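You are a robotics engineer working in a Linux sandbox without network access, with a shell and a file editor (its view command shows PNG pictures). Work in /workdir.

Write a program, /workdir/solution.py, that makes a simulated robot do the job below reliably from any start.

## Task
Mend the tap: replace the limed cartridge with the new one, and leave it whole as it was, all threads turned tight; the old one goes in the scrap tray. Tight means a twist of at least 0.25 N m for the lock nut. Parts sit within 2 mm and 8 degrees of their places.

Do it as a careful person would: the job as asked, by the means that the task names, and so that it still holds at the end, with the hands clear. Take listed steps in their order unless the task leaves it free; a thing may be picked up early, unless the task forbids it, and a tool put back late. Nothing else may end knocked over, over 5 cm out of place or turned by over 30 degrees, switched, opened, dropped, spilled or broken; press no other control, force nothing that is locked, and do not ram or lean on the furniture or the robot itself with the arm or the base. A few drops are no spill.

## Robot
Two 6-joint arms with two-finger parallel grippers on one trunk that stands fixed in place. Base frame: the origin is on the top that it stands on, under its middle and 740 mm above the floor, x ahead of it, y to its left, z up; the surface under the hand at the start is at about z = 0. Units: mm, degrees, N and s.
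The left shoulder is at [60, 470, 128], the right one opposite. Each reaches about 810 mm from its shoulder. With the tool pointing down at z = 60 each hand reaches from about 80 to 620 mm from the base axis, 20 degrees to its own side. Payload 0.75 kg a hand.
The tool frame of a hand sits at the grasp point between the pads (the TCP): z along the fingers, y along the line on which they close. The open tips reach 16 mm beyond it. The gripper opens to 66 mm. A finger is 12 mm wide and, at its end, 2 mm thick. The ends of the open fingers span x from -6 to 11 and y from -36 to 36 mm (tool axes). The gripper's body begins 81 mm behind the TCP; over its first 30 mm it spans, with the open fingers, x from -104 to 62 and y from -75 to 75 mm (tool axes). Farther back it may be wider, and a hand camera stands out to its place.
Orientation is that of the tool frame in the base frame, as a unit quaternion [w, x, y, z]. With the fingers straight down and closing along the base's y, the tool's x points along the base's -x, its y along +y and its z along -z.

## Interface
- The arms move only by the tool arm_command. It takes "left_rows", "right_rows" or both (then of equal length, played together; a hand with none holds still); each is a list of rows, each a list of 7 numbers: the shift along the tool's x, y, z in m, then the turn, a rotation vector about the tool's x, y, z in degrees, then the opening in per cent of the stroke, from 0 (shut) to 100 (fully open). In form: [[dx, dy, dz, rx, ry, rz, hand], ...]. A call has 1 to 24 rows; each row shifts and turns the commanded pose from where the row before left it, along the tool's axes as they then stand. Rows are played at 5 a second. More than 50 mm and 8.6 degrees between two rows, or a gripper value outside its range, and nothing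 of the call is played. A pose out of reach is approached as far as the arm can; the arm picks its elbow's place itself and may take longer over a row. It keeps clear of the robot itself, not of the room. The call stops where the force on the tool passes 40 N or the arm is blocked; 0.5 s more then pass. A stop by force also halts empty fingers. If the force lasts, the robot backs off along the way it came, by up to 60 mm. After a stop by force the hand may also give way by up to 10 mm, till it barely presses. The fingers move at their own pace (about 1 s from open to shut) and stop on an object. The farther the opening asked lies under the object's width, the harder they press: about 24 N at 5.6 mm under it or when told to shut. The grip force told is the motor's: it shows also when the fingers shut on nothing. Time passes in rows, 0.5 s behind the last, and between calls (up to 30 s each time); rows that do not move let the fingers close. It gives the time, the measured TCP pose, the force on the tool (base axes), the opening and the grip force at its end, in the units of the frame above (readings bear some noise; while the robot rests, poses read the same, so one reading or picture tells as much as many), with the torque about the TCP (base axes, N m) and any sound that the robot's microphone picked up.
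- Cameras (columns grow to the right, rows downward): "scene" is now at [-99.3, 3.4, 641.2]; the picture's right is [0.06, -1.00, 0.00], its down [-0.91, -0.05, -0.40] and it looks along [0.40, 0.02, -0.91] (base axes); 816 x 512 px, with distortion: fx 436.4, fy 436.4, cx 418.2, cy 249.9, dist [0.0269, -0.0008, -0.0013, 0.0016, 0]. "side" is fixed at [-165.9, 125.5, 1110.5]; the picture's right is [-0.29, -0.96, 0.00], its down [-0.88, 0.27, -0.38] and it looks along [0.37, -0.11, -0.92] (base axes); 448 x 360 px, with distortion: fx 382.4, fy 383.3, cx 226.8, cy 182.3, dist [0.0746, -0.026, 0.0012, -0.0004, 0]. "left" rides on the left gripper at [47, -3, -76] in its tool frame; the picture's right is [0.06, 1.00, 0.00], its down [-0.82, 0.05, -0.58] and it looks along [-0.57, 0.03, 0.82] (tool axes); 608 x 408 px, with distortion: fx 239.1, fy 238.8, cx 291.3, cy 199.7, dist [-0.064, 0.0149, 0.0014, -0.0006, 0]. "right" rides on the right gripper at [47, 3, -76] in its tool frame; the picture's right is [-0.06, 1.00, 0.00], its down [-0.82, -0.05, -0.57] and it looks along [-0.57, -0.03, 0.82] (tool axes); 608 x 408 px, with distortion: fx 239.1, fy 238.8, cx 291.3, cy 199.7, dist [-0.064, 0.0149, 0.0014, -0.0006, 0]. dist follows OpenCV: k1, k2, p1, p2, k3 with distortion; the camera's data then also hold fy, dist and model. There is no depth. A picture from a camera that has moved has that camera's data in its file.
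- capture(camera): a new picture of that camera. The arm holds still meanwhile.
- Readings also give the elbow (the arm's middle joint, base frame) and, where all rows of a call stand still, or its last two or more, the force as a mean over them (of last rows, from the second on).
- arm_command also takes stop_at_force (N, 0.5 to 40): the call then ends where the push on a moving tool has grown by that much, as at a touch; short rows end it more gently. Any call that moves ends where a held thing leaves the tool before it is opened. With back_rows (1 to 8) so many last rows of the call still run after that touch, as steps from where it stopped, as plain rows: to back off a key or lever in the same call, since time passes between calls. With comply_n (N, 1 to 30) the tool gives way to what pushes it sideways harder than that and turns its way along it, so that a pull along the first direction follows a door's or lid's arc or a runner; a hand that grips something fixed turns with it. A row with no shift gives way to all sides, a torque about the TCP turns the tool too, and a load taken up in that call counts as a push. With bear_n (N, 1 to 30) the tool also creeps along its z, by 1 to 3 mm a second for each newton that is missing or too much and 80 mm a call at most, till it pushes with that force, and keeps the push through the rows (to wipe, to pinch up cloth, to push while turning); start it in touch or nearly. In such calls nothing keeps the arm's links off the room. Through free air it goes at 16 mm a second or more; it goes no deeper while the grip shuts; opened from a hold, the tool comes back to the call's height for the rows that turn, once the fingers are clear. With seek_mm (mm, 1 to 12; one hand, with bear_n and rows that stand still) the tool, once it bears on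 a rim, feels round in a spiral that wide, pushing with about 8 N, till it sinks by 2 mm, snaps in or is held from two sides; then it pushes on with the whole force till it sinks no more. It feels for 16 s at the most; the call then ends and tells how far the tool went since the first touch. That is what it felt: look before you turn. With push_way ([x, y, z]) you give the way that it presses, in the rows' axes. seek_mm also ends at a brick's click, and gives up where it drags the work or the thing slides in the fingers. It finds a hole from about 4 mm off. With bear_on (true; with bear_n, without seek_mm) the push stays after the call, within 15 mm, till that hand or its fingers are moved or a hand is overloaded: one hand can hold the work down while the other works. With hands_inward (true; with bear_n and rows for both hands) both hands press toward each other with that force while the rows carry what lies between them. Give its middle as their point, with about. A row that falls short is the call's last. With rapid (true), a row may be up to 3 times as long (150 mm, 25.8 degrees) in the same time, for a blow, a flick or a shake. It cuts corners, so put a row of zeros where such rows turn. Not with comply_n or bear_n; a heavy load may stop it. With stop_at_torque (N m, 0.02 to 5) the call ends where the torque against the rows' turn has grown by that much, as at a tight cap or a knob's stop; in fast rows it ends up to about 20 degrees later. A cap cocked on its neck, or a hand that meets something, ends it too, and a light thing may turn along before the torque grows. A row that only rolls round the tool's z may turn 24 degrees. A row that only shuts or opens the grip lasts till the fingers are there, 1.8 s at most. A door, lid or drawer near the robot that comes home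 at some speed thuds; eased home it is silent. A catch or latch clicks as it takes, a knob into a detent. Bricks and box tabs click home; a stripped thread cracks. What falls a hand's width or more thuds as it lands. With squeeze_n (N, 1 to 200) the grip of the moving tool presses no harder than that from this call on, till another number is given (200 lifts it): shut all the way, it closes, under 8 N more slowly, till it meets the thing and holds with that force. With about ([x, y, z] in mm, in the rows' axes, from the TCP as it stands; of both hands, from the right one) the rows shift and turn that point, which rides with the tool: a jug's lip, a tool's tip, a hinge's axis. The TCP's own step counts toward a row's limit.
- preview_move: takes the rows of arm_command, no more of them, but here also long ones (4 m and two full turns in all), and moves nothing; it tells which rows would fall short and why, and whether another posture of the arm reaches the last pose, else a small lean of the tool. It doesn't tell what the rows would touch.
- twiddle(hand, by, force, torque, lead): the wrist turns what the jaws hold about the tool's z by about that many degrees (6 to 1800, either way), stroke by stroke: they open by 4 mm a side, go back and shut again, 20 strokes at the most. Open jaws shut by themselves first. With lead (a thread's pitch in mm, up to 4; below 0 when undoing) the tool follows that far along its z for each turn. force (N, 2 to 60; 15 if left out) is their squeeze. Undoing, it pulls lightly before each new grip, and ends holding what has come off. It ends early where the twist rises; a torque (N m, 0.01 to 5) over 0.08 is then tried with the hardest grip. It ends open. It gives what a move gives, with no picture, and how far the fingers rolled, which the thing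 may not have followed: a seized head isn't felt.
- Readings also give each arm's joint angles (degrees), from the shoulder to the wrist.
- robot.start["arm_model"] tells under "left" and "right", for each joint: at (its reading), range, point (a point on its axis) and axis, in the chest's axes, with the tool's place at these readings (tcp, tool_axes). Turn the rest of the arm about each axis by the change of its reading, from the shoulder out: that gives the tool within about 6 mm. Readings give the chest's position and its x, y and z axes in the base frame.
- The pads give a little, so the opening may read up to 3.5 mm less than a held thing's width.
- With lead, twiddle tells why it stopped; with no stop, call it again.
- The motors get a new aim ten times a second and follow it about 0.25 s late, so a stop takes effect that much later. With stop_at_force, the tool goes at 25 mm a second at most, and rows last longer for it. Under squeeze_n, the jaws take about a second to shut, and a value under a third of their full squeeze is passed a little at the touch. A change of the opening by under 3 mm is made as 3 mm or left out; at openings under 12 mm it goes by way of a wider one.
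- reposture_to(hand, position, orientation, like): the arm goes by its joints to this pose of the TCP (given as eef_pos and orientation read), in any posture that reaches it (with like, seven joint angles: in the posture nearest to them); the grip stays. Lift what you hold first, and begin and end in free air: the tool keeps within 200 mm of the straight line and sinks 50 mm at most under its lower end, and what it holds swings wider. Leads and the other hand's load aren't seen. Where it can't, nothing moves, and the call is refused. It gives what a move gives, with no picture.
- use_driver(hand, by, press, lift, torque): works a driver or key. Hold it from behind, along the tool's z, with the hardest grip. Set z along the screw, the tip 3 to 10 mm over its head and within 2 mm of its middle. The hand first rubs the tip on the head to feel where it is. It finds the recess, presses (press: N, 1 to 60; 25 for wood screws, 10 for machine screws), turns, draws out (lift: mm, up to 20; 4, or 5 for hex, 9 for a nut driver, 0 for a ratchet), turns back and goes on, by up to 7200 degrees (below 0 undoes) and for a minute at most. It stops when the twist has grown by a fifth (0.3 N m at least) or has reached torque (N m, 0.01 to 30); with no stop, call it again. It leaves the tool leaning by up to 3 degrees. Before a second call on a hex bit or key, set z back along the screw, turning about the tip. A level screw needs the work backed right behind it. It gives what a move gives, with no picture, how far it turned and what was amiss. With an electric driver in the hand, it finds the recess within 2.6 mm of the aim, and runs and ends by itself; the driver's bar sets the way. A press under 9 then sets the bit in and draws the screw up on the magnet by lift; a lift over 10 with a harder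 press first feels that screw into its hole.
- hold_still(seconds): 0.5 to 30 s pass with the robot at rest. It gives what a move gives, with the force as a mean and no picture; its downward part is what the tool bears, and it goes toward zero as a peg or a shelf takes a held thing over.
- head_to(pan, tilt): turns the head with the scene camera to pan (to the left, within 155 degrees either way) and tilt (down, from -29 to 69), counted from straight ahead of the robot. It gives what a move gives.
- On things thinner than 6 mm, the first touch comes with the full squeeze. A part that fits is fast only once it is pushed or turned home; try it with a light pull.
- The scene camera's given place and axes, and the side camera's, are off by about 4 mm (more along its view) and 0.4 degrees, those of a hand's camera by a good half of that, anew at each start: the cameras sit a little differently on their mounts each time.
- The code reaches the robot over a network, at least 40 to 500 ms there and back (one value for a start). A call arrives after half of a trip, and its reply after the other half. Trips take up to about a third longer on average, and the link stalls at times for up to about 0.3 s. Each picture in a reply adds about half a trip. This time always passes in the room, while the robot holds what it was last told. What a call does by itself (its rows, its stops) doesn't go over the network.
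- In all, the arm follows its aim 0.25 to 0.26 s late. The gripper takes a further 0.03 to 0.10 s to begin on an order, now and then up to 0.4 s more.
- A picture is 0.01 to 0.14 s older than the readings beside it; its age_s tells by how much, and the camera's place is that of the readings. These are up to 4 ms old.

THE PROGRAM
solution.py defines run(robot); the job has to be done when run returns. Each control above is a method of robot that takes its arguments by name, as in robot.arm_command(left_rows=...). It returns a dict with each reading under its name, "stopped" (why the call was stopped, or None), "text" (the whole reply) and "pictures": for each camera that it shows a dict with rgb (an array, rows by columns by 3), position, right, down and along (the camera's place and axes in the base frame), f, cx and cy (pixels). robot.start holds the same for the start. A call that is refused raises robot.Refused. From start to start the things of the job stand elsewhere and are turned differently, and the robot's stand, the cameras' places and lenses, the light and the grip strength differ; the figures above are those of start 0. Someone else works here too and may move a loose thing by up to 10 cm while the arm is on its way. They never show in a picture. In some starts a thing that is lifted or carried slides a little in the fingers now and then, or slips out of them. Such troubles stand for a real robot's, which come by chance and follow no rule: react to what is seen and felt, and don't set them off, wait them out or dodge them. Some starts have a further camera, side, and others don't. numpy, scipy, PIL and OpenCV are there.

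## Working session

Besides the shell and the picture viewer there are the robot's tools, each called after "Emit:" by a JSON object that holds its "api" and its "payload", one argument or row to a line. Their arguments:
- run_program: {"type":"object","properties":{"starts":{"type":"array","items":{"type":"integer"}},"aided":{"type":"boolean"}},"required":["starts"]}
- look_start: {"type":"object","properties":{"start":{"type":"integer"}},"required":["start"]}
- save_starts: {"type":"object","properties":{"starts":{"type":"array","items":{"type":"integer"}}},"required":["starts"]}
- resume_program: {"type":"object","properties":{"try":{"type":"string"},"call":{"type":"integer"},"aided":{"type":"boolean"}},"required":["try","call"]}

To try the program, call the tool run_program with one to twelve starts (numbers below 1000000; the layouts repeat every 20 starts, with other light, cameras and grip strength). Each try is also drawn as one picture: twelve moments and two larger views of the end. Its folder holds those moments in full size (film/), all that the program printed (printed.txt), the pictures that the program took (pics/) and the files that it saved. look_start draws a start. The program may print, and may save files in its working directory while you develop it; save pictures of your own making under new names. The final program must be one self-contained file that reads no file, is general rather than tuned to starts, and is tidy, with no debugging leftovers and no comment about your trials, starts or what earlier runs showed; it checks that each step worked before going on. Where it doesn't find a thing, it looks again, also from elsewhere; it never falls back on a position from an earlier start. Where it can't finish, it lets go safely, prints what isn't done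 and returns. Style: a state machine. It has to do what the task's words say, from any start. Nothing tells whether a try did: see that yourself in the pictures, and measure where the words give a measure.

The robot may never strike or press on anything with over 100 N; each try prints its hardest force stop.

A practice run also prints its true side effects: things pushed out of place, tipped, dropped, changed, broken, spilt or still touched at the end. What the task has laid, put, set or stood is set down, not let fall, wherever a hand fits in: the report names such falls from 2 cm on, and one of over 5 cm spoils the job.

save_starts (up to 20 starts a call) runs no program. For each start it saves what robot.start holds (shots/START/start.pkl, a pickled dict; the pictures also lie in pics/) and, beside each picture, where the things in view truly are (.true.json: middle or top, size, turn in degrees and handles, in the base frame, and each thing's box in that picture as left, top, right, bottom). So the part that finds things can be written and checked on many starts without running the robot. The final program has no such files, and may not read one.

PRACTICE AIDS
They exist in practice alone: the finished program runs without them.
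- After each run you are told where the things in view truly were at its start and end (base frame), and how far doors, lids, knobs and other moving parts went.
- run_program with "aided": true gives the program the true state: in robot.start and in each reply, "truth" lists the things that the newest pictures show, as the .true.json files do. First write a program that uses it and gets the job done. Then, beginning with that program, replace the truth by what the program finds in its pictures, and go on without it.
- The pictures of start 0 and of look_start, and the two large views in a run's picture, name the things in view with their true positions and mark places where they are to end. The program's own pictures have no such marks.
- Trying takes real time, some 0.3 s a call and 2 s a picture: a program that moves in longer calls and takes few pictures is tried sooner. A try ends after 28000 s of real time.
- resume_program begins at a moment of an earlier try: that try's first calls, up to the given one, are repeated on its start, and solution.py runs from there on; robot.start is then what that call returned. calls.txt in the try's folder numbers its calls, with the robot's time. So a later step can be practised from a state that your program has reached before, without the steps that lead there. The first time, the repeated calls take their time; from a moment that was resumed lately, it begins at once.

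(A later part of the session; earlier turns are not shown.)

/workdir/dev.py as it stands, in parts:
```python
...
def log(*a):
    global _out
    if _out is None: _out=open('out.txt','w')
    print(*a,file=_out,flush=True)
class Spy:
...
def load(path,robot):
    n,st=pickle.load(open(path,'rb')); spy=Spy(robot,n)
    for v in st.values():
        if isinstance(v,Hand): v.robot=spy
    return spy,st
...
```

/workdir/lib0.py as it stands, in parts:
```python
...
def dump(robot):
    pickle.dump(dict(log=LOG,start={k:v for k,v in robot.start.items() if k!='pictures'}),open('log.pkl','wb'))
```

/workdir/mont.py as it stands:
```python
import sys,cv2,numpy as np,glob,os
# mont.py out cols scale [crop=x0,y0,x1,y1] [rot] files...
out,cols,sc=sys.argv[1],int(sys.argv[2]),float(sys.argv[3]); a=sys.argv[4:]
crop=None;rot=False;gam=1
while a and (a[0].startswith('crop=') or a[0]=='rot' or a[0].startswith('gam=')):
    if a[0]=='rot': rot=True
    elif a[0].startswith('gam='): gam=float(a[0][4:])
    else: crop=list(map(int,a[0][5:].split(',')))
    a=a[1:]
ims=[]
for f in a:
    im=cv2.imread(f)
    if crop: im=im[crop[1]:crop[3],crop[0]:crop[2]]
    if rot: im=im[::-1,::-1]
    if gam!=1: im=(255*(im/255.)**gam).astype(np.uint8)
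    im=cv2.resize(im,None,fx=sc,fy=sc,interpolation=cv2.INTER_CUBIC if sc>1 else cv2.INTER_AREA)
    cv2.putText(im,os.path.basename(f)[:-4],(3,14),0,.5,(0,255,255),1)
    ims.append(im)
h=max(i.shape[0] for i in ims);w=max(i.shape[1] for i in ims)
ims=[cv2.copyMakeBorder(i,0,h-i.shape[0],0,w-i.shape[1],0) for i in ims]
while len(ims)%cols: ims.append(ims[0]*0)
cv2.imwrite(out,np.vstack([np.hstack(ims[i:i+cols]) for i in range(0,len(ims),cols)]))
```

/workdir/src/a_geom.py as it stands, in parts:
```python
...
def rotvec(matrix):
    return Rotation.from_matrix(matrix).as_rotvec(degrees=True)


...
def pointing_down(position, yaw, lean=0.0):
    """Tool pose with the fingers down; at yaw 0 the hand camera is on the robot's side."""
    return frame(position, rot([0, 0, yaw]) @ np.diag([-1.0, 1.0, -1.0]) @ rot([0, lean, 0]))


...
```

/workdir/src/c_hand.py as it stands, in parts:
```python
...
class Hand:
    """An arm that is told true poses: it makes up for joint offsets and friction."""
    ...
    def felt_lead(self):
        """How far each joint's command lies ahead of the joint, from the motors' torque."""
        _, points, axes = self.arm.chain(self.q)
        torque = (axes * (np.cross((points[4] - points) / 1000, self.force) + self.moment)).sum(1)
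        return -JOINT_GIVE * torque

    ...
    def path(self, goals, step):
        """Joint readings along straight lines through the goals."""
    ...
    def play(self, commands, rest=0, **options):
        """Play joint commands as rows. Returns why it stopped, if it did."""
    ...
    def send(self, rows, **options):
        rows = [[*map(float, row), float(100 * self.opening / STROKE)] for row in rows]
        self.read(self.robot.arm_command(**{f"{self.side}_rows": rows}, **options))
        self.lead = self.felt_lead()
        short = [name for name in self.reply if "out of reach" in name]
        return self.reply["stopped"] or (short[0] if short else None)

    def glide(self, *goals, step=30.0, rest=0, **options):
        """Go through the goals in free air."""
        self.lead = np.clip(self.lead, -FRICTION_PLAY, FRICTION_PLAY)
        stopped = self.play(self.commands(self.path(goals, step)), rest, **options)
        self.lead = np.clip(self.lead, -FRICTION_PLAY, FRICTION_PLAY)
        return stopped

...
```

Emit:
{"api": "resume_program", "payload": {
  "try": "012_start12",
  "call": 299,
  "aided": true
}}

```text
start 12: the program ran to its end; ended at 459 s after 33 calls; force stops 0; side effects: mx ring is still touched; picture: runs/013_start12/film.png
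truly, at the start (base frame, mm): cartridge middle [82.0, 215.0, 40.0], turned 89.0 degrees; dome cover middle [238.0, 120.0, 95.0], turned -90.0 degrees; tap lever middle [204.0, 120.0, 132.0], turned -90.0 degrees; scrap tray top [168.0, -110.0, 4.0], turned -97.0 degrees; toilet roll middle [418.0, -500.0, 49.0], turned -11.0 degrees; leaflet middle [507.0, 131.0, 133.0], turned -102.0 degrees; airer arm middle [498.0, -220.0, 6.0], turned 6.0 degrees
truly, at the end (base frame, mm): cartridge middle [238.0, 120.0, 93.0], turned -92.0 degrees; pressure ring middle [236.0, 120.0, 114.0], turned -93.0 degrees; dome cover middle [299.0, 329.0, 19.0], turned -89.0 degrees; tap lever middle [265.0, 250.0, 17.0], turned -91.0 degrees; lock nut middle [221.0, 334.0, 15.0], turned -56.0 degrees; limed cartridge middle [258.0, 11.0, 40.0], turned -89.0 degrees; scrap tray top [168.0, -110.0, 4.0], turned -97.0 degrees; leaflet middle [507.0, 131.0, 133.0], turned -102.0 degrees; scrap tray middle [168.0, -110.0, 15.0], turned -97.0 degrees; toilet roll middle [418.0, -500.0, 49.0], turned -11.0 degrees; airer arm middle [498.0, -220.0, 6.0], turned 6.0 degrees
```

```bash
cd /workdir && D=$(ls -d runs/*/ | tail -1); cat ${D}out.txt | cut -c1-260; python mont.py v/m.png 5 1.5 crop=170,20,420,260 ${D}snap_r[0-9].png
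```

```text
[300] bear p=[  1.2  -0.9 111.5] tilt=[ 0.  -0.4] yaw=179.8 F=[-1.  1.  7.] Mz=0.02 w=22.6 g=33.3  
[301] turn p=[  1.2  -1.  111.4] tilt=[ 0.  -0.4] yaw=178.0 F=[-1.  0.  8.] Mz=0.08 w=22.6 g=33.2  
{'name': 'cartridge', 'centre': [238.0, 120.0, 93.0], 'size': [35.0, 35.0, 80.0], 'yaw': -91.0, 'tilt': 0, 'foot_top_z': [53.0, 133.0]}
[303] bear p=[  1.2  -1.1 111.3] tilt=[ 0.1 -0.6] yaw=177.8 F=[-2.  2. 13.] Mz=0.06 w=22.6 g=32.7  
   dots [237.95 120.81 115.34] 88.32668970279451 tool [-1.31 -0.28 -4.04] -90.5710871844281
{'name': 'cartridge', 'centre': [238.0, 120.0, 93.0], 'size': [35.0, 35.0, 80.0], 'yaw': -92.0, 'tilt': 0, 'foot_top_z': [53.0, 133.0]}
   dots [238.26 121.19 115.6 ] 88.2578470099915 tool [ 0.29 -0.7  55.17] -88.49934425117154
{'name': 'cartridge', 'centre': [238.0, 120.0, 93.0], 'size': [35.0, 35.0, 80.0], 'yaw': -92.0, 'tilt': 0, 'foot_top_z': [54.0, 133.0]}
CHECKPOINT seated call 308
[312] low [2.9 0.6 0.2] [2.3 1.7 0.4] p=[-90.4 184.4  68.3] tilt=[-0.3  0.3] yaw=179.8 F=[-3.  3. -0.] Mz=-0.01 w=49.6 g=0.0  
[314] low [0.2 0.2 0.2] p=[-89.3 182.1  40.2] tilt=[-0.1  0.1] yaw=179.8 F=[2. 0. 2.] Mz=-0.08 w=49.6 g=0.1  
[316] touch p=[-89.3 181.7  15.5] tilt=[-0.1  0. ] yaw=179.7 F=[0. 2. 5.] Mz=-0.02 w=49.8 g=0.6 stopped in row 15 (left hand): the force on the tool changed by as much as was asked; the commanded pose now lies on the row's line, as far along as the tool got {'
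[319] shut p=[-88.5 181.5  19.4] tilt=[ 0.4 -0.5] yaw=179.8 F=[ 1.  0. -0.] Mz=-0.02 w=34.4 g=9.9  
       {'name': 'pressure ring', 'centre': [149.0, 303.0, 67.0], 'size': [35.0, 35.0, 9.0], 'yaw': -90.0, 'tilt': 0, 'foot_top_z': [63.0, 72.0]}
[327] tap [1.3 3.5 0.2] [0.9 1.7 0.3] p=[ -0.6  -0.6 153.3] tilt=[-0.2 -0.2] yaw=180.0 F=[ 2. -4.  1.] Mz=0.07 w=34.4 g=9.3  
   plate says hand is off by [ 0.19 -1.07 -0.51  0.06] 97 0.16
       {'name': 'pressure ring', 'centre': [235.0, 120.0, 141.0], 'size': [35.0, 35.0, 9.0], 'yaw': -90.0, 'tilt': 1, 'foot_top_z': [136.0, 146.0]}
[329] tap [0.6 0.3 0.1] p=[  0.    0.6 136.7] tilt=[0.1 0. ] yaw=179.9 F=[1. 1. 2.] Mz=-0.02 w=34.4 g=9.8  
   plate says hand is off by [ 0.62 -0.93 -0.51  0.03] 88 0.16
       {'name': 'pressure ring', 'centre': [236.0, 121.0, 124.0], 'size': [35.0, 35.0, 9.0], 'yaw': -90.0, 'tilt': 1, 'foot_top_z': [120.0, 129.0]}
CHECKPOINT ringover call 330
[331] down p=[ -0.   -0.7 124.2] tilt=[ 0.3 -0.1] yaw=179.7 F=[-0. -0.  0.] Mz=-0.02 w=34.2 g=9.7 stopped in row 10 (left hand): the force on the tool changed by as much as was asked; the commanded pose now lies on the row's line, as far along as the tool got 
       {'name': 'pressure ring', 'centre': [236.0, 120.0, 114.0], 'size': [35.0, 35.0, 9.0], 'yaw': -93.0, 'tilt': 21, 'foot_top_z': [104.0, 125.0]}
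```

View /workdir/v/m.png

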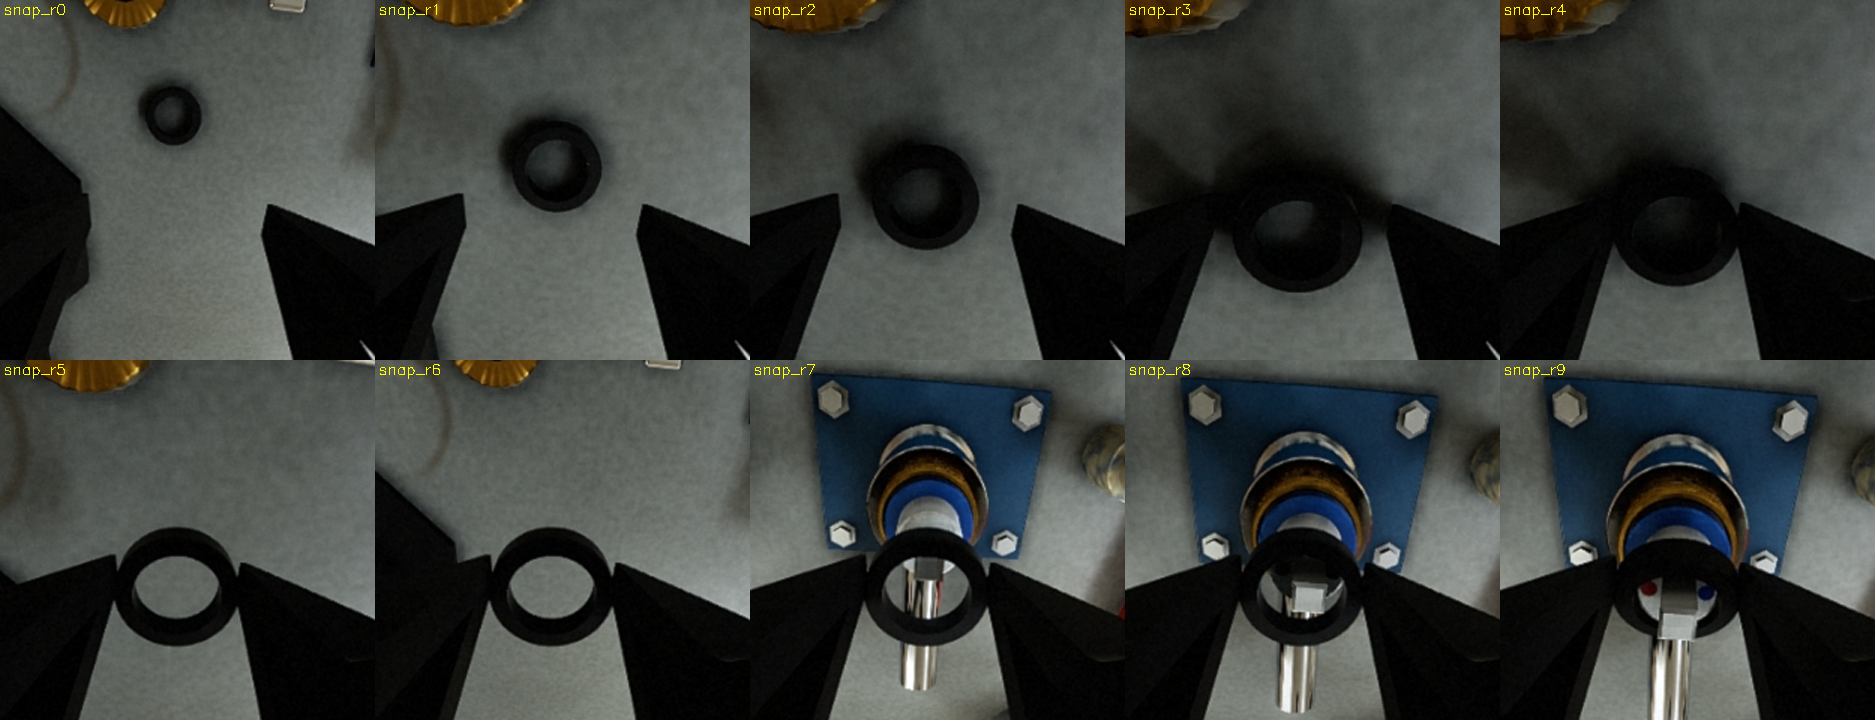

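```bash
cd /workdir && ls runs/00[5789]_start12/*.pkl | tr '\n' ' '; cat runs/007_start12/solution.py runs/008_start12/solution.py; python mont.py v/m.png 6 1.25 crop=170,20,420,280 runs/005_start12/snap_*.png runs/007_start12/snap_*.png runs/008_start12/snap_*.png
```

```text
runs/005_start12/ck_cal.pkl runs/005_start12/ck_leverup.pkl runs/005_start12/snap_c-120.pkl runs/005_start12/snap_c-180.pkl runs/005_start12/snap_c-90.pkl runs/005_start12/snap_cal0.pkl runs/005_start12/snap_cal1.pkl runs/005_start12/snap_cal2.pkl runs/005_start12/snap_cal3.pkl runs/005_start12/snap_cal4.pkl runs/005_start12/snap_cal5.pkl runs/005_start12/snap_lever_open.pkl runs/005_start12/snap_lever_shut.pkl runs/005_start12/snap_lever_up.pkl runs/007_start12/ck_dome.pkl runs/007_start12/ck_dome2.pkl runs/007_start12/snap_a0.pkl runs/007_start12/snap_a1.pkl runs/007_start12/snap_a2.pkl runs/007_start12/snap_a3.pkl runs/007_start12/snap_a4.pkl runs/007_start12/snap_a5.pkl runs/007_start12/snap_a6.pkl runs/007_start12/snap_a7.pkl runs/008_start12/ck_nut.pkl runs/008_start12/ck_nut2.pkl runs/008_start12/snap_a0.pkl runs/008_start12/snap_a1.pkl runs/008_start12/snap_a2.pkl runs/008_start12/snap_a3.pkl runs/008_start12/snap_a4.pkl runs/008_start12/snap_a5.pkl runs/008_start12/snap_a6.pkl runs/009_start12/ck_free.pkl runs/009_start12/snap_a0.pkl runs/009_start12/snap_a1.pkl runs/009_start12/snap_a2.pkl runs/009_start12/snap_a3.pkl runs/009_start12/snap_a4.pkl import sys; sys.path.insert(0,'/workdir')
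from dev import *
def run(robot):
    spy,st=load('/workdir/runs/005_start12/ck_leverup.pkl',robot); h,tap=st['h'],st['tap']; o=tap[:3,3]
    P=lambda x,y,z,yaw,lean=0: tap@pointing_down([x,y,z],yaw,lean)
    goto(h,P(60,130,175,-180),o,'over'); goto(h,P(60,130,35,-180),o,'low')
    for z in (28,24,22,20,18,16): h.glide(P(60,130,z,-180),rest=2); show(h,f'z{z}',o)
    snap(h,'a0'); h.grip(66,rest=4); show(h,'open',o); snap(h,'a1')
    goto(h,P(60,130,90,-180),o,'up'); snap(h,'a2'); truth(h,'lever')
    goto(h,P(60,130,175,-180),o,'up'); goto(h,P(0,0,175,-180),o,'tap'); check(h,tap,'a3')
    goto(h,P(70,0,160,-180,-20),o,'tap'); check(h,tap,'a4')
    goto(h,P(0,0,160,-180),o,'tap'); goto(h,P(0,0,130,-180),o,'tap',step=10)
    goto(h,P(0,0,108,-180),o,'dome',n=0,step=5); check(h,tap,'a5')
    h.grip(0,rest=6); show(h,'shut',o); check(h,tap,'a6'); truth(h,'dome','lim')
    save('dome',spy,h=h,tap=tap)
    for z in range(112,135,4): h.glide(P(0,0,z,-180),rest=1); show(h,f'pull{z}',o)
    check(h,tap,'a7'); truth(h,'dome','lim','nut')
    save('dome2',spy,h=h,tap=tap)
import sys; sys.path.insert(0,'/workdir')
from dev import *
def run(robot):
    spy,st=load('/workdir/runs/007_start12/ck_dome2.pkl',robot); h,tap=st['h'],st['tap']; o=tap[:3,3]
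    P=lambda x,y,z,yaw,lean=0: tap@pointing_down([x,y,z],yaw,lean)
    h.glide(P(0,0,178,-180),step=5,rest=1); show(h,'up',o); check(h,tap,'a0')
    h.glide(P(60,210,178,-180)); goto(h,P(60,210,45,-180),o,'low',n=1)
    h.glide(P(60,210,25,-180),step=2,stop_at_force=4); show(h,'touch',o)
    h.grip(66,rest=4); show(h,'open',o)
    h.glide(P(60,210,90,-180),step=10,rest=1); snap(h,'a1'); truth(h,'dome')
    h.glide(P(60,210,175,-180),P(70,0,160,-180,-20),rest=1); check(h,tap,'a2')
    goto(h,P(0,0,160,-180),o,'tap',n=1); check(h,tap,'a3'); goto(h,P(0,0,130,-180),o,'tap',step=10,n=1)
    goto(h,P(0,0,101,-180),o,'nut',n=0,step=5); check(h,tap,'a4'); truth(h,'nut','ring','seal')
    save('nut',spy,h=h,tap=tap)
    h.grip(0,rest=6); show(h,'shut',o); check(h,tap,'a5')
    r=spy.twiddle(hand='left',by=-360,force=40,lead=-1.5); h.read(r); show(h,'tw',o); log([l for l in r['text'].split('\n') if not l.startswith(('right','chest','head'))]); check(h,tap,'a6'); truth(h,'nut','ring','seal')
    save('nut2',spy,h=h,tap=tap)
```

View /workdir/v/m.png

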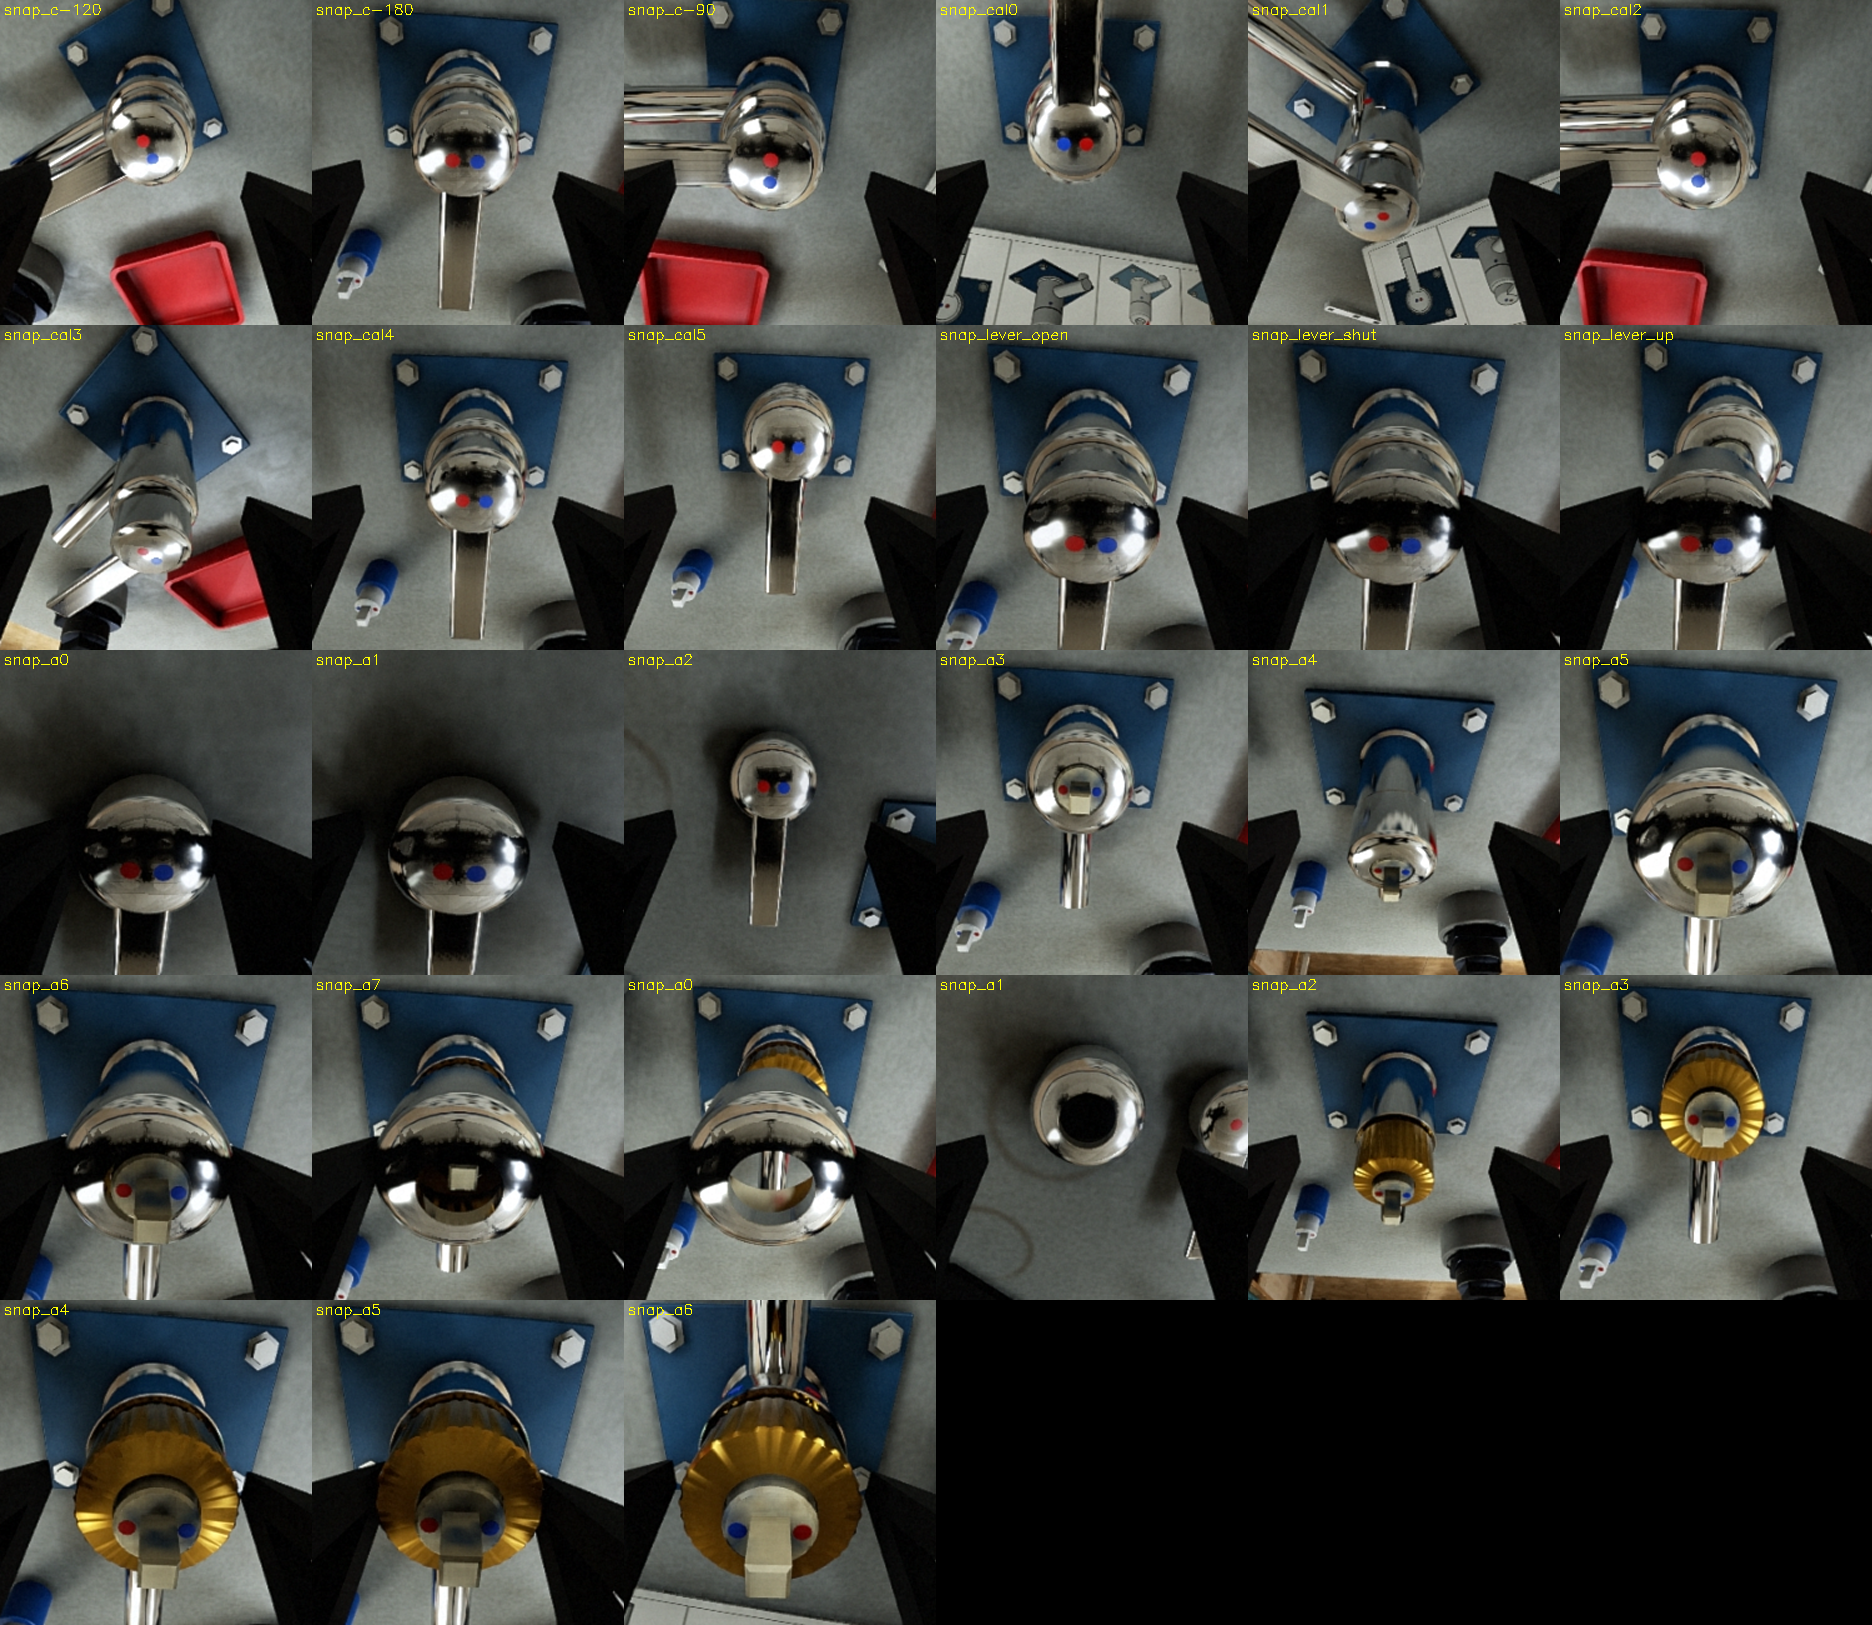

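```bash
cd /workdir && cat > solution.py <<'EOF'
import sys; sys.path.insert(0,'/workdir')
from dev import *
def run(robot):
    spy=Spy(robot); h=Hand(spy,'left'); L=[]
    rng=np.random.default_rng(0)
    def move(G,step,K,tag,rest=0,dead=0.04):
        q0=h.q.copy(); path=h.path([G],step); l0=h.lead.copy()
        lead,mark,cs=h.lead.copy(),h.q.copy(),[]; s=np.zeros(6)
        for q in path:
            mv=np.abs(q-mark)>dead; s[mv]=np.sign(q-mark)[mv]; lead[mv]=(s*FRICTION_PLAY)[mv]; mark[mv]=q[mv]; cs.append(q+lead)
        h.play(cs,rest); l1=h.lead.copy()
        moved=(s!=0)&((h.q-q0)*s>0.03)
        h.lead=np.where(moved,l1+K*(s*FRICTION_PLAY-l1),l1); h.lead=np.clip(h.lead,-FRICTION_PLAY,FRICTION_PLAY)
        e=(h.position-G[:3,3])
        L.append(dict(tag=tag,q0=q0,l0=l0,l1=l1,goal=path[-1],q=h.q.copy(),felt=h.felt_lead(),s=s,e=e,cmd=cs[-1]))
        return e
    h.glide(pointing_down([260,300,220],-180))
    for pos in ([238,120],[388,70],[188,220]):
        for K in (0,0.6,1.0):
            for trial in range(3):
                p=np.r_[pos+rng.uniform(-3,3,2),0]
                move(pointing_down(p+[rng.uniform(-40,0),rng.uniform(0,50),205],-180),30,0,'away')
                es=[move(pointing_down(p+[0,0,z],-180),st,K,(tuple(pos),K)) for z,st in ((205,30),(195,4),(190,3),(186,2),(182,2),(178,2),(174,2),(164,2))]
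                log(pos,K,' '.join(f'{norm(e[:2]):.1f}/{e[2]:+.1f}' for e in es))
    pickle.dump(L,open('L.pkl','wb'))
EOF
```

```text
(no output)
```

Emit:
{"api": "run_program", "payload": {
  "starts": [12],
  "aided": true
}}

```text
start 12: the program ran to its end; ended at 286 s after 245 calls; force stops 0; side effects: none; picture: runs/014_start12/film.png
truly, at the start (base frame, mm): cartridge middle [82.0, 215.0, 40.0], turned 89.0 degrees; dome cover middle [238.0, 120.0, 95.0], turned -90.0 degrees; tap lever middle [204.0, 120.0, 132.0], turned -90.0 degrees; scrap tray top [168.0, -110.0, 4.0], turned -97.0 degrees; toilet roll middle [418.0, -500.0, 49.0], turned -11.0 degrees; leaflet middle [507.0, 131.0, 133.0], turned -102.0 degrees; airer arm middle [498.0, -220.0, 6.0], turned 6.0 degrees
truly, at the end (base frame, mm): cartridge middle [82.0, 215.0, 40.0], turned 89.0 degrees; dome cover middle [238.0, 120.0, 95.0], turned -90.0 degrees; tap lever middle [204.0, 120.0, 132.0], turned -90.0 degrees; scrap tray top [168.0, -110.0, 4.0], turned -97.0 degrees; toilet roll middle [418.0, -500.0, 49.0], turned -11.0 degrees; leaflet middle [507.0, 131.0, 133.0], turned -102.0 degrees; scrap tray middle [168.0, -110.0, 15.0], turned -97.0 degrees; airer arm middle [498.0, -220.0, 6.0], turned 6.0 degrees
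```

```bash
cd /workdir && D=$(ls -d runs/*/ | tail -1); cat ${D}out.txt | cut -c1-260
```

```text
[238, 120] 0 2.4/-2.5 0.4/-1.6 0.8/-1.9 0.3/+0.9 0.2/-0.5 0.5/+0.1 1.0/-2.5 0.8/-0.4
[238, 120] 0 2.8/-3.4 0.6/+2.4 1.1/-1.3 1.4/-2.4 1.0/-2.2 1.4/-1.9 1.3/-0.1 1.4/-0.8
[238, 120] 0 0.9/+1.7 0.9/+0.9 0.5/-0.7 0.4/-2.6 1.6/-2.4 2.4/-0.8 0.9/-0.9 1.2/-1.6
[238, 120] 0.6 1.2/+1.7 0.8/-0.0 0.9/+0.5 0.1/-0.1 0.5/-1.5 0.2/-1.1 0.8/-0.4 1.0/-0.2
[238, 120] 0.6 1.3/-1.0 0.9/+1.0 0.5/+0.6 0.8/-1.6 0.7/-0.3 0.5/+0.8 0.8/-0.5 0.3/-0.2
[238, 120] 0.6 2.3/-0.5 1.2/+1.5 0.2/-0.8 1.0/-1.1 0.5/-0.5 0.4/-0.3 0.8/-0.5 0.2/-1.2
[238, 120] 1.0 3.5/-0.8 1.8/+0.8 0.2/+0.1 1.2/-0.1 0.7/+0.2 0.2/-0.2 0.8/+0.2 0.3/+0.2
[238, 120] 1.0 1.8/+0.7 2.2/+0.2 0.6/-1.6 1.5/-0.3 1.8/+0.3 0.6/+1.3 0.3/-0.0 0.9/-0.2
[238, 120] 1.0 2.0/+1.2 1.2/+1.9 0.2/-1.8 0.6/+0.2 0.1/+1.8 0.6/-1.5 0.3/-0.1 1.0/+0.7
[388, 70] 0 1.1/-0.8 3.3/-4.6 0.5/-1.0 1.6/-2.8 2.0/+0.3 1.2/-0.8 0.1/-0.3 0.7/+1.0
[388, 70] 0 2.2/+6.8 0.9/-0.6 0.4/-2.8 0.3/-0.2 0.5/-0.5 1.9/+0.2 1.7/-2.4 2.1/-1.3
[388, 70] 0 2.7/+2.1 0.7/+1.8 1.0/-9.8 0.9/-2.6 0.7/+0.2 0.1/-0.1 2.0/-3.9 2.4/-1.3
[388, 70] 0.6 2.1/+5.6 1.2/-0.9 1.2/-2.1 1.3/-0.7 0.4/-2.3 1.0/-0.5 0.3/+3.3 1.5/-2.0
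[388, 70] 0.6 1.5/+8.5 2.1/+1.0 0.7/-5.4 0.7/+0.4 0.1/+0.3 0.4/-1.5 1.4/+2.1 1.3/+1.6
[388, 70] 0.6 2.4/+4.6 1.2/-4.1 0.8/-1.4 0.3/+0.9 0.7/-1.0 0.6/+1.1 0.5/-0.8 1.2/-1.8
[388, 70] 1.0 2.5/+6.8 1.7/-5.6 1.1/-0.7 0.7/+3.7 0.9/-2.8 0.3/-0.4 0.2/+1.8 0.1/-0.7
[388, 70] 1.0 2.2/+3.2 1.2/-1.1 1.2/-3.1 0.5/+0.0 1.1/-0.2 0.4/+3.6 1.1/+2.7 0.2/-0.9
[388, 70] 1.0 2.1/+3.5 0.6/-1.6 0.7/+0.2 0.4/-5.8 0.2/-1.0 1.5/+0.0 0.3/-1.8 1.4/+4.6
[188, 220] 0 6.1/-3.0 0.8/+1.1 1.1/+0.3 0.2/+0.8 0.1/+0.1 0.7/-0.6 0.1/-1.6 0.4/-0.7
[188, 220] 0 2.6/-0.1 2.4/+1.3 0.9/+0.2 0.3/+0.7 0.2/-0.7 0.7/-0.4 0.8/-2.0 0.7/-1.0
[188, 220] 0 0.6/+0.6 1.4/+1.0 0.3/-0.6 0.3/-1.4 0.3/-1.0 0.2/-1.9 1.2/-2.0 0.7/-1.4
[188, 220] 0.6 2.8/-1.7 2.8/+0.9 0.2/-0.4 0.7/-1.4 1.0/+1.0 1.0/-1.6 0.6/-0.4 0.5/+0.2
[188, 220] 0.6 1.6/-2.3 1.8/+1.3 1.2/+0.3 0.3/-0.7 0.3/+1.0 0.3/-0.4 0.4/-0.2 0.5/-0.1
[188, 220] 0.6 2.9/-2.2 2.0/+1.1 1.2/-0.3 0.5/-1.1 0.0/+0.2 0.3/+0.2 0.5/-0.3 0.6/-0.8
[188, 220] 1.0 1.5/-1.0 1.2/+1.1 0.1/+1.1 0.6/-0.5 1.2/-0.0 1.6/+0.0 0.5/-0.2 0.9/-0.4
[188, 220] 1.0 2.8/+0.1 0.5/+0.9 0.3/-0.3 0.3/+0.2 0.5/-0.3 0.4/+0.3 0.5/-0.4 0.6/+0.1
[188, 220] 1.0 2.6/-2.1 0.3/+2.5 0.6/-1.3 0.3/+0.7 1.1/-0.1 1.4/-0.6 0.4/-0.0 0.2/-0.4
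```

```bash
cd /workdir && cat > t1.py <<'EOF'
from dev import *
L=pickle.load(open('runs/014_start12/L.pkl','rb'))
for i,d in enumerate(L):
    if 27<=i<45 or 108<=i<135:
        print(i,'e',d['e'].round(1),'dq want',(d['goal']-d['q0']),'err',d['q']-d['goal'],'lead belief',d['l1'],'felt',d['felt'])
EOF
python t1.py; head -c 1500 runs/014_start12/calls.txt
```

```text
27 e [-2.3  0.8 -3.8] dq want [ 0.93 -2.18 -5.36 -0.02  7.43  0.99] err [ 0.24  0.12  0.57  0.04 -0.09  0.14] lead belief [ 0.08 -0.62 -0.97  0.    0.15  0.14] felt [ 0.2  -0.96 -0.59 -0.05  0.08  0.28]
28 e [-1.  -0.5  1.7] dq want [-1.08  2.33 -3.76 -0.04  0.83 -0.98] err [ 0.16 -0.36  0.15  0.02 -0.3   0.18] lead belief [-0.48  0.86 -0.55 -0.08  0.36 -0.46] felt [-0.06  0.7  -0.38 -0.04  0.07 -0.24]
29 e [ 0.8  0.3 -0. ] dq want [-0.16  0.48  1.6  -0.02 -1.58 -0.18] err [-0.13  0.06 -0.08  0.01  0.09 -0.11] lead belief [-0.19  0.44  0.48 -0.07 -0.15 -0.17] felt [-0.11  0.26  0.35  0.07 -0.1  -0.28]
30 e [0.9 0.1 0.5] dq want [ 0.13  0.02  0.93 -0.01 -1.02  0.11] err [-0.13  0.1  -0.23  0.01  0.21 -0.11] lead belief [ 0.45  0.38  0.63 -0.07 -0.27  0.39] felt [-0.16  0.73  0.55  0.04 -0.06  0.32]
31 e [ 0.1 -0.  -0.1] dq want [ 0.13 -0.02  0.89 -0.01 -0.95  0.12] err [-0.03  0.09 -0.09  0.03  0.1   0.04] lead belief [ 0.35  0.29  0.49 -0.09 -0.16  0.24] felt [ 0.36  0.15  0.38 -0.01 -0.09  0.16]
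32 e [-0.   0.5 -1.5] dq want [ 0.03  0.    0.74 -0.03 -0.84 -0.04] err [ 0.01  0.01  0.27 -0.08 -0.19  0.06] lead belief [ 0.31  0.28  0.13  0.02  0.13 -0.34] felt [ 0.23  0.34  0.47 -0.08 -0.11 -0.28]
33 e [-0.2  0.1 -1.1] dq want [-0.01  0.09  0.37  0.08 -0.55 -0.06] err [ 0.05 -0.04  0.26 -0.08 -0.27  0.08] lead belief [ 0.26  0.54  0.14  0.14  0.21 -0.36] felt [ 0.28  0.18  0.29 -0.09 -0.03 -0.2 ]
34 e [-0.8  0.  -0.4] dq want [-0.05  0.15  0.37  0.08 -0.46 -0.08] err [-0.04 -0.08  0.18  0.27 -0.12 -0.47] lead belief [-0.28  0.58  0.22 -0.21  0.06  0.19] felt [-0.15  0.44  0.42  0.07 -0.04 -0.04]
35 e [ 1.   0.1 -0.2] dq want [ 0.04  0.38  1.35 -0.27 -1.71  0.47] err [-0.06  0.08 -0.08 -0.16  0.01  0.19] lead belief [-0.24  0.42  0.48  0.1  -0.07  0.09] felt [ 0.18  0.72  0.7  -0.07 -0.09  0.12]
36 e [-1.4 -0.5 -2.4] dq want [ 2.26 -7.45  1.58  0.16  5.86  2.01] err [ 0.32  0.22  0.2  -0.16 -0.09  0.1 ] lead belief [-0.   -0.72  0.2   0.22  0.15  0.18] felt [ 0.13 -0.81  0.34  0.04  0.05  0.2 ]
37 e [-1.2  0.7 -1. ] dq want [-2.73  5.75 -7.73  0.16  1.65 -2.51] err [ 0.16  0.03  0.16 -0.11  0.16 -0.02] lead belief [-0.48  0.47 -0.56  0.17 -0.1  -0.26] felt [ 0.03  0.13 -0.77  0.09  0.05 -0.44]
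38 e [-0.2 -0.9  1. ] dq want [-0.16  0.1   1.59  0.11 -2.04  0.03] err [-0.15  0.13 -0.36  0.45  0.26 -0.34] lead belief [-0.17  0.37  0.76 -0.39 -0.32  0.07] felt [-0.01  0.59  0.59  0.07 -0.05 -0.2 ]
39 e [ 0.2 -0.4  0.6] dq want [ 0.15 -0.05  1.21 -0.45 -1.19  0.34] err [-0.12  0.09 -0.23  0.24  0.16 -0.33] lead belief [ 0.44 -0.59  0.63 -0.3  -0.22  0.61] felt [ 0.04 -0.45  0.28 -0.02  0.06  0.24]
40 e [ 0.3  0.7 -1.6] dq want [ 0.12 -0.01  0.9  -0.24 -0.9   0.33] err [ 0.15 -0.05  0.37 -0.48 -0.3  -0.01] lead belief [ 0.17 -0.45  0.03  0.42  0.24  0.29] felt [ 0.01 -0.82  0.57  0.08 -0.09  0.24]
41 e [-0.6  0.3 -0.3] dq want [-0.15  0.14  0.28  0.48 -0.44  0.01] err [ 0.04 -0.16  0.26  0.05 -0.21  0.22] lead belief [-0.36  0.66  0.14  0.01  0.15  0.06] felt [-0.22 -0.15  0.24  0.1  -0.07  0.36]
42 e [0.2 0.5 0.8] dq want [-0.04  0.26  0.38 -0.05 -0.53 -0.22] err [-0.08 -0.21  0.13  0.03 -0.11  0.22] lead belief [-0.24  0.71  0.27 -0.09  0.05 -0.5 ] felt [-0.1   0.53  0.46 -0.06 -0.04 -0.32]
43 e [ 0.7 -0.5 -0.5] dq want [ 0.08  0.32  0.5  -0.03 -0.62 -0.22] err [-0.06  0.31 -0.31  0.01  0.24  0.18] lead belief [ 0.38  0.19  0.71 -0.07 -0.3  -0.46] felt [ 0.01  0.41  0.41 -0.08 -0.11 -0.28]
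44 e [ 0.1 -0.3 -0.2] dq want [ 0.06  0.    1.83 -0.01 -2.07 -0.18] err [ 0.04  0.09 -0.09 -0.07  0.05 -0.13] lead belief [ 0.28  0.29  0.49  0.01 -0.11 -0.15] felt [-0.01  0.45  0.53 -0.08 -0.09 -0.24]
108 e [-1.5 -0.9  0.7] dq want [ 0.14 -3.17 -2.73 -0.26  5.16  0.14] err [ 0.27 -0.19  0.19 -0.18 -0.14  0.31] lead belief [ 0.05 -0.31 -0.59  0.12  0.2  -0.03] felt [-0.29 -1.03 -0.57 -0.07 -0.    0.28]
109 e [-1.9  0.8  5.6] dq want [-0.16  4.89 -8.29  0.18  3.54 -0.2 ] err [ 0.18 -1.14  0.9  -0.16 -0.53  0.24] lead belief [-0.5   1.64 -1.3   0.22  0.59 -0.52] felt [-0.23  0.49 -0.46  0.06  0.07 -0.32]
110 e [ 0.4  1.2 -0.9] dq want [-0.18  0.45  2.25  0.16 -1.93 -0.24] err [-0.25 -0.15  0.43  0.33 -0.19 -0.07] lead belief [-0.07  0.65 -0.03 -0.27  0.13 -0.21] felt [-0.47  0.28 -0.03 -0.06 -0.   -0.08]
111 e [ 1.2  0.4 -2.1] dq want [ 0.25 -0.13  1.01 -0.33 -0.98  0.07] err [-0.1   0.22  0.01 -0.06 -0.07  0.02] lead belief [ 0.42 -0.72  0.39 -0.    0.01  0.26] felt [ 0.29 -0.73  0.3  -0.09 -0.07  0.4 ]
112 e [ 1.  -0.8 -0.7] dq want [ 0.1  -0.41  1.09  0.06 -0.84 -0.02] err [ 0.02  0.37 -0.51 -0.12  0.13  0.12] lead belief [ 0.3  -0.87  0.91  0.18 -0.19  0.15] felt [-0.24 -0.81  0.29 -0.01 -0.01  0.04]
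113 e [-0.4  0.2 -2.3] dq want [-0.02 -0.53  1.56  0.12 -1.02 -0.12] err [ 0.06  0.12  0.24 -0.1  -0.06 -0.17] lead belief [ 0.25 -0.62  0.16  0.16 -0.   -0.11] felt [-0.01 -0.92  0.4   0.04 -0.03 -0.36]
114 e [-0.9 -0.3 -0.5] dq want [-0.06 -0.26  0.78  0.1  -0.82  0.17] err [ 0.05  0.03  0.04  0.14  0.07 -0.17] lead belief [-0.37 -0.53  0.36 -0.08 -0.13  0.45] felt [-0.24 -1.47  0.08  0.04 -0.01  0.08]
115 e [ 0.2 -0.3  3.3] dq want [-0.05 -0.15  0.94 -0.14 -0.93  0.17] err [-0.08  0.12 -0.84  0.22  0.64  0.1 ] lead belief [-0.24 -0.62  1.24 -0.28 -0.7   0.18] felt [-0.15 -0.71  0.28  0.01 -0.09  0.28]
116 e [ 0.   1.5 -2. ] dq want [ 0.08 -0.34  3.14 -0.22 -2.72 -0.1 ] err [ 0.   -0.23  0.79 -0.28 -0.44  0.12] lead belief [ 0.32 -0.27 -0.39  0.22  0.38 -0.4 ] felt [-0.02 -0.78 -0.33 -0.1   0.01 -0.04]
117 e [-0.8  0.8 -3.5] dq want [ 1.73 -2.99 -3.19  0.28  6.06  1.61] err [ 0.05 -0.17  0.97 -0.09 -0.51 -0.03] lead belief [ 0.27 -0.33 -1.37  0.15  0.57  0.31] felt [ 0.08 -1.05 -0.54 -0.    0.04  0.2 ]
118 e [-1.4 -0.6  8.5] dq want [ -1.86   7.71 -14.07   0.09   6.07  -1.79] err [ 0.08 -0.34 -1.06  0.22  0.62  0.19] lead belief [-0.4   0.84  0.66 -0.16 -0.56 -0.47] felt [-0.03  0.32 -0.36  0.05  0.04 -0.28]
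119 e [ 1.9 -1.   1. ] dq want [-0.08 -0.56  4.64 -0.22 -3.29 -0.19] err [ 0.03  0.46 -1.02 -0.31  0.3  -0.07] lead belief [-0.35 -0.96  1.42  0.25 -0.36 -0.21] felt [-0.44 -0.82  0.11  0.03 -0.07 -0.32]
120 e [ 0.6 -0.3 -5.4] dq want [-0.03 -0.82  2.63  0.31 -1.54  0.07] err [-0.09  0.61 -0.03  0.15  0.04 -0.08] lead belief [-0.23 -1.11  0.43 -0.09 -0.1   0.36] felt [-0.25 -1.07  0.21  0.03 -0.03  0.32]
121 e [-0.   0.7  0.4] dq want [ 0.09 -0.86  1.25 -0.15 -1.    0.08] err [-0.1  -0.18  0.23  0.16 -0.08 -0.08] lead belief [ 0.42 -0.32  0.17 -0.22  0.02  0.36] felt [ 0.14 -1.52 -0.08 -0.07 -0.06  0.36]
122 e [-0.1  0.1  0.3] dq want [ 0.1  -0.04  0.93 -0.15 -0.86  0.08] err [ 0.03 -0.32  0.5  -0.09 -0.43  0.02] lead belief [ 0.29 -0.11 -0.1   0.03  0.37  0.26] felt [ 0.13 -0.71  0.44 -0.11 -0.02  0.4 ]
123 e [-0.4  0.  -1.5] dq want [-0.03  0.13  0.61  0.09 -0.48 -0.01] err [ 0.1  -0.12  0.49 -0.18 -0.34  0.1 ] lead belief [ 0.2   0.62 -0.09  0.24  0.28  0.17] felt [ 0.3  -0.71  0.16  0.03 -0.08  0.12]
124 e [-1.3 -0.4  2.1] dq want [-0.1  -0.05  0.57  0.18 -0.55 -0.1 ] err [ 0.1  -0.18 -0.08  0.12  0.17  0.11] lead belief [-0.42 -0.32  0.48 -0.06 -0.23 -0.39] felt [ 0.04 -1.16  0.14  0.09  0.01 -0.2 ]
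125 e [1.2 0.4 1.6] dq want [-0.1  -0.14  2.55 -0.12 -2.33 -0.11] err [-0.19 -0.01 -0.31  0.15  0.14 -0.19] lead belief [-0.13 -0.49  0.71 -0.21 -0.2  -0.09] felt [-0.01 -1.11  0.21  0.08 -0.11 -0.28]
126 e [-1.3 -0.7 -0.4] dq want [ 2.66 -6.18  2.97 -0.15  3.38  2.65] err [ 0.25 -0.07  0.18 -0.21 -0.12  0.02] lead belief [ 0.07 -0.43  0.22  0.15  0.18  0.26] felt [ 0.04 -0.67  0.5  -0.04  0.1   0.24]
127 e [-0.6  2.3  4.6] dq want [ -2.81   6.72 -11.6    0.21   4.88  -2.59] err [-0.12 -0.62  0.2   0.02  0.25  0.28] lead belief [-0.2   1.12 -0.6   0.04 -0.19 -0.56] felt [ 0.01  0.67 -0.21  0.09  0.06 -0.4 ]
128 e [-0.6 -1.  -4.1] dq want [ 0.12 -0.11  3.04 -0.02 -2.75 -0.28] err [ 0.11  0.35  0.19  0.06 -0.14 -0.1 ] lead belief [ 0.21 -0.85  0.21 -0.    0.08 -0.18] felt [ 0.11 -1.21  0.09 -0.03 -0.04 -0.36]
129 e [-0.4 -0.7 -1.4] dq want [-0.11 -0.64  1.29 -0.06 -1.05  0.1 ] err [ 0.08  0.51 -0.61  0.01  0.53 -0.22] lead belief [-0.4  -1.01  1.01 -0.07 -0.59  0.5 ] felt [-0.42 -0.96  0.27 -0.05 -0.07  0.16]
130 e [ 0.3 -0.1  0.9] dq want [-0.08 -0.71  1.74 -0.01 -1.46  0.22] err [-0.02 -0.19  0.16  0.01 -0.25 -0.  ] lead belief [-0.3  -0.31  0.24 -0.07  0.19  0.28] felt [ 0.1  -1.13  0.17  0.06 -0.07  0.16]
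131 e [ 0.7  0.  -1. ] dq want [ 0.02  0.02  0.92 -0.01 -0.65  0.  ] err [-0.06 -0.1   0.38  0.01 -0.45  0.09] lead belief [-0.25 -0.32  0.02 -0.07  0.39  0.19] felt [ 0.08 -1.11  0.23 -0.01 -0.07  0.2 ]
132 e [0.3 0.5 1.1] dq want [ 0.06 -0.05  0.66 -0.01 -0.44 -0.08] err [-0.06 -0.15  0.03  0.01  0.    0.08] lead belief [ 0.38 -0.35  0.37 -0.07 -0.06 -0.36] felt [ 0.21 -0.83  0.23  0.04  0.03 -0.12]
133 e [-0.1  0.5 -0.8] dq want [ 0.06  0.01  0.96 -0.01 -0.87 -0.08] err [-0.04 -0.29  0.67  0.02 -0.51  0.1 ] lead belief [ 0.36 -0.15 -0.27 -0.08  0.45 -0.38] felt [ 0.15 -1.62  0.03  0.05 -0.05 -0.08]
134 e [-1.1  0.4 -1.8] dq want [ 0.04  0.05  1.67 -0.02 -1.58 -0.09] err [ 0.17 -0.04  0.42 -0.27 -0.09 -0.09] lead belief [ 0.15  0.54 -0.02  0.21  0.03 -0.19] felt [ 0.09 -0.74  0.14 -0.01  0.02 -0.28]
1 5.5 s arm_command
2 6.9 s arm_command
3 8.9 s arm_command
4 9.8 s arm_command
5 10.8 s arm_command
6 11.8 s arm_command
7 12.8 s arm_command
8 13.9 s arm_command
9 14.9 s arm_command
10 16.1 s arm_command
11 17.5 s arm_command
12 18.4 s arm_command
13 19.4 s arm_command
14 20.4 s arm_command
15 21.6 s arm_command
16 22.6 s arm_command
17 23.5 s arm_command
18 24.5 s arm_command
19 25.5 s arm_command
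20 27.1 s arm_command
21 28.0 s arm_command
22 28.8 s arm_command
23 30.0 s arm_command
24 30.9 s arm_command
25 31.9 s arm_command
26 32.7 s arm_command
27 33.7 s arm_command
28 34.8 s arm_command
29 36.4 s arm_command
30 37.4 s arm_command
31 38.2 s arm_command
32 39.3 s arm_command
33 40.4 s arm_command
34 41.5 s arm_command
35 42.5 s arm_command
36 43.5 s arm_command
37 44.5 s arm_command
38 46.0 s arm_command
39 47.0 s arm_command
40 48.1 s arm_command
41 49.3 s arm_command
42 50.5 s arm_command
43 51.6 s arm_command
44 52.6 s arm_command
45 53.6 s arm_command
46 54.8 s arm_command
47 56.6 s arm_command
48 57.5 s arm_command
49 58.5 s arm_command
50 59.7 s arm_command
51 60.9 s arm_command
52 61.8 s arm_command
53 62.8 s arm_command
54 63.8 s arm_command
55 64.8 s arm_command
56 66.4 s arm_command
57 67.5 s arm_command
58 68.5 s arm_command
59 69.7 s arm_command
60 70.9 s arm_command
61 72.0 s arm_command
62 73.2 s arm_command
63 74.4 s arm_command
64 75.4 s arm_command
65 77.1 s arm_command
66 78.3 s arm_command
67 79.1 s arm_command
68 80.3 s arm_command
69 81.2 s arm_com
```

```bash
cd /workdir && cat > solution.py <<'EOF'
import sys; sys.path.insert(0,'/workdir')
from dev import *
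def run(robot):
    spy=Spy(robot); h=Hand(spy,'left'); L={}
    h.glide(pointing_down([260,300,220],-180))
    def seq(tag,rows,n,**k):
        out=[(h.q.copy(),h.pose,h.felt_lead())]
        for i in range(n):
            h.send(rows,**k); out.append((h.q.copy(),h.pose,h.felt_lead()))
        L[tag]=out
    Z=[0]*6
    h.glide(pointing_down([388,70,205],-180),rest=2)
    seq('still',[Z],4)
    seq('z1',[[0,0,.001,0,0,0]],30)
    seq('still2',[Z],4)
    seq('z-2',[[0,0,-.002,0,0,0],Z,Z],15)
    seq('x.4',[[.0004,0,0,0,0,0]],30)
    seq('rx.05',[[0,0,0,.05,0,0]],30)
    seq('ry.05',[[0,0,0,0,.05,0]],30)
    pickle.dump(L,open('L.pkl','wb'))
EOF
cat > t1.py <<'EOF'
from dev import *
L=pickle.load(open(sorted(glob.glob('runs/*/L.pkl'))[-1],'rb'))
for k,o in L.items():
    print(k)
    for q,T,f in o[1:]:
        D=inv(o[0][1])@T
        print('  ',q-o[0][0],D[:3,3],rotvec(D[:3,:3]),f)
EOF
```

```text
(no output)
```

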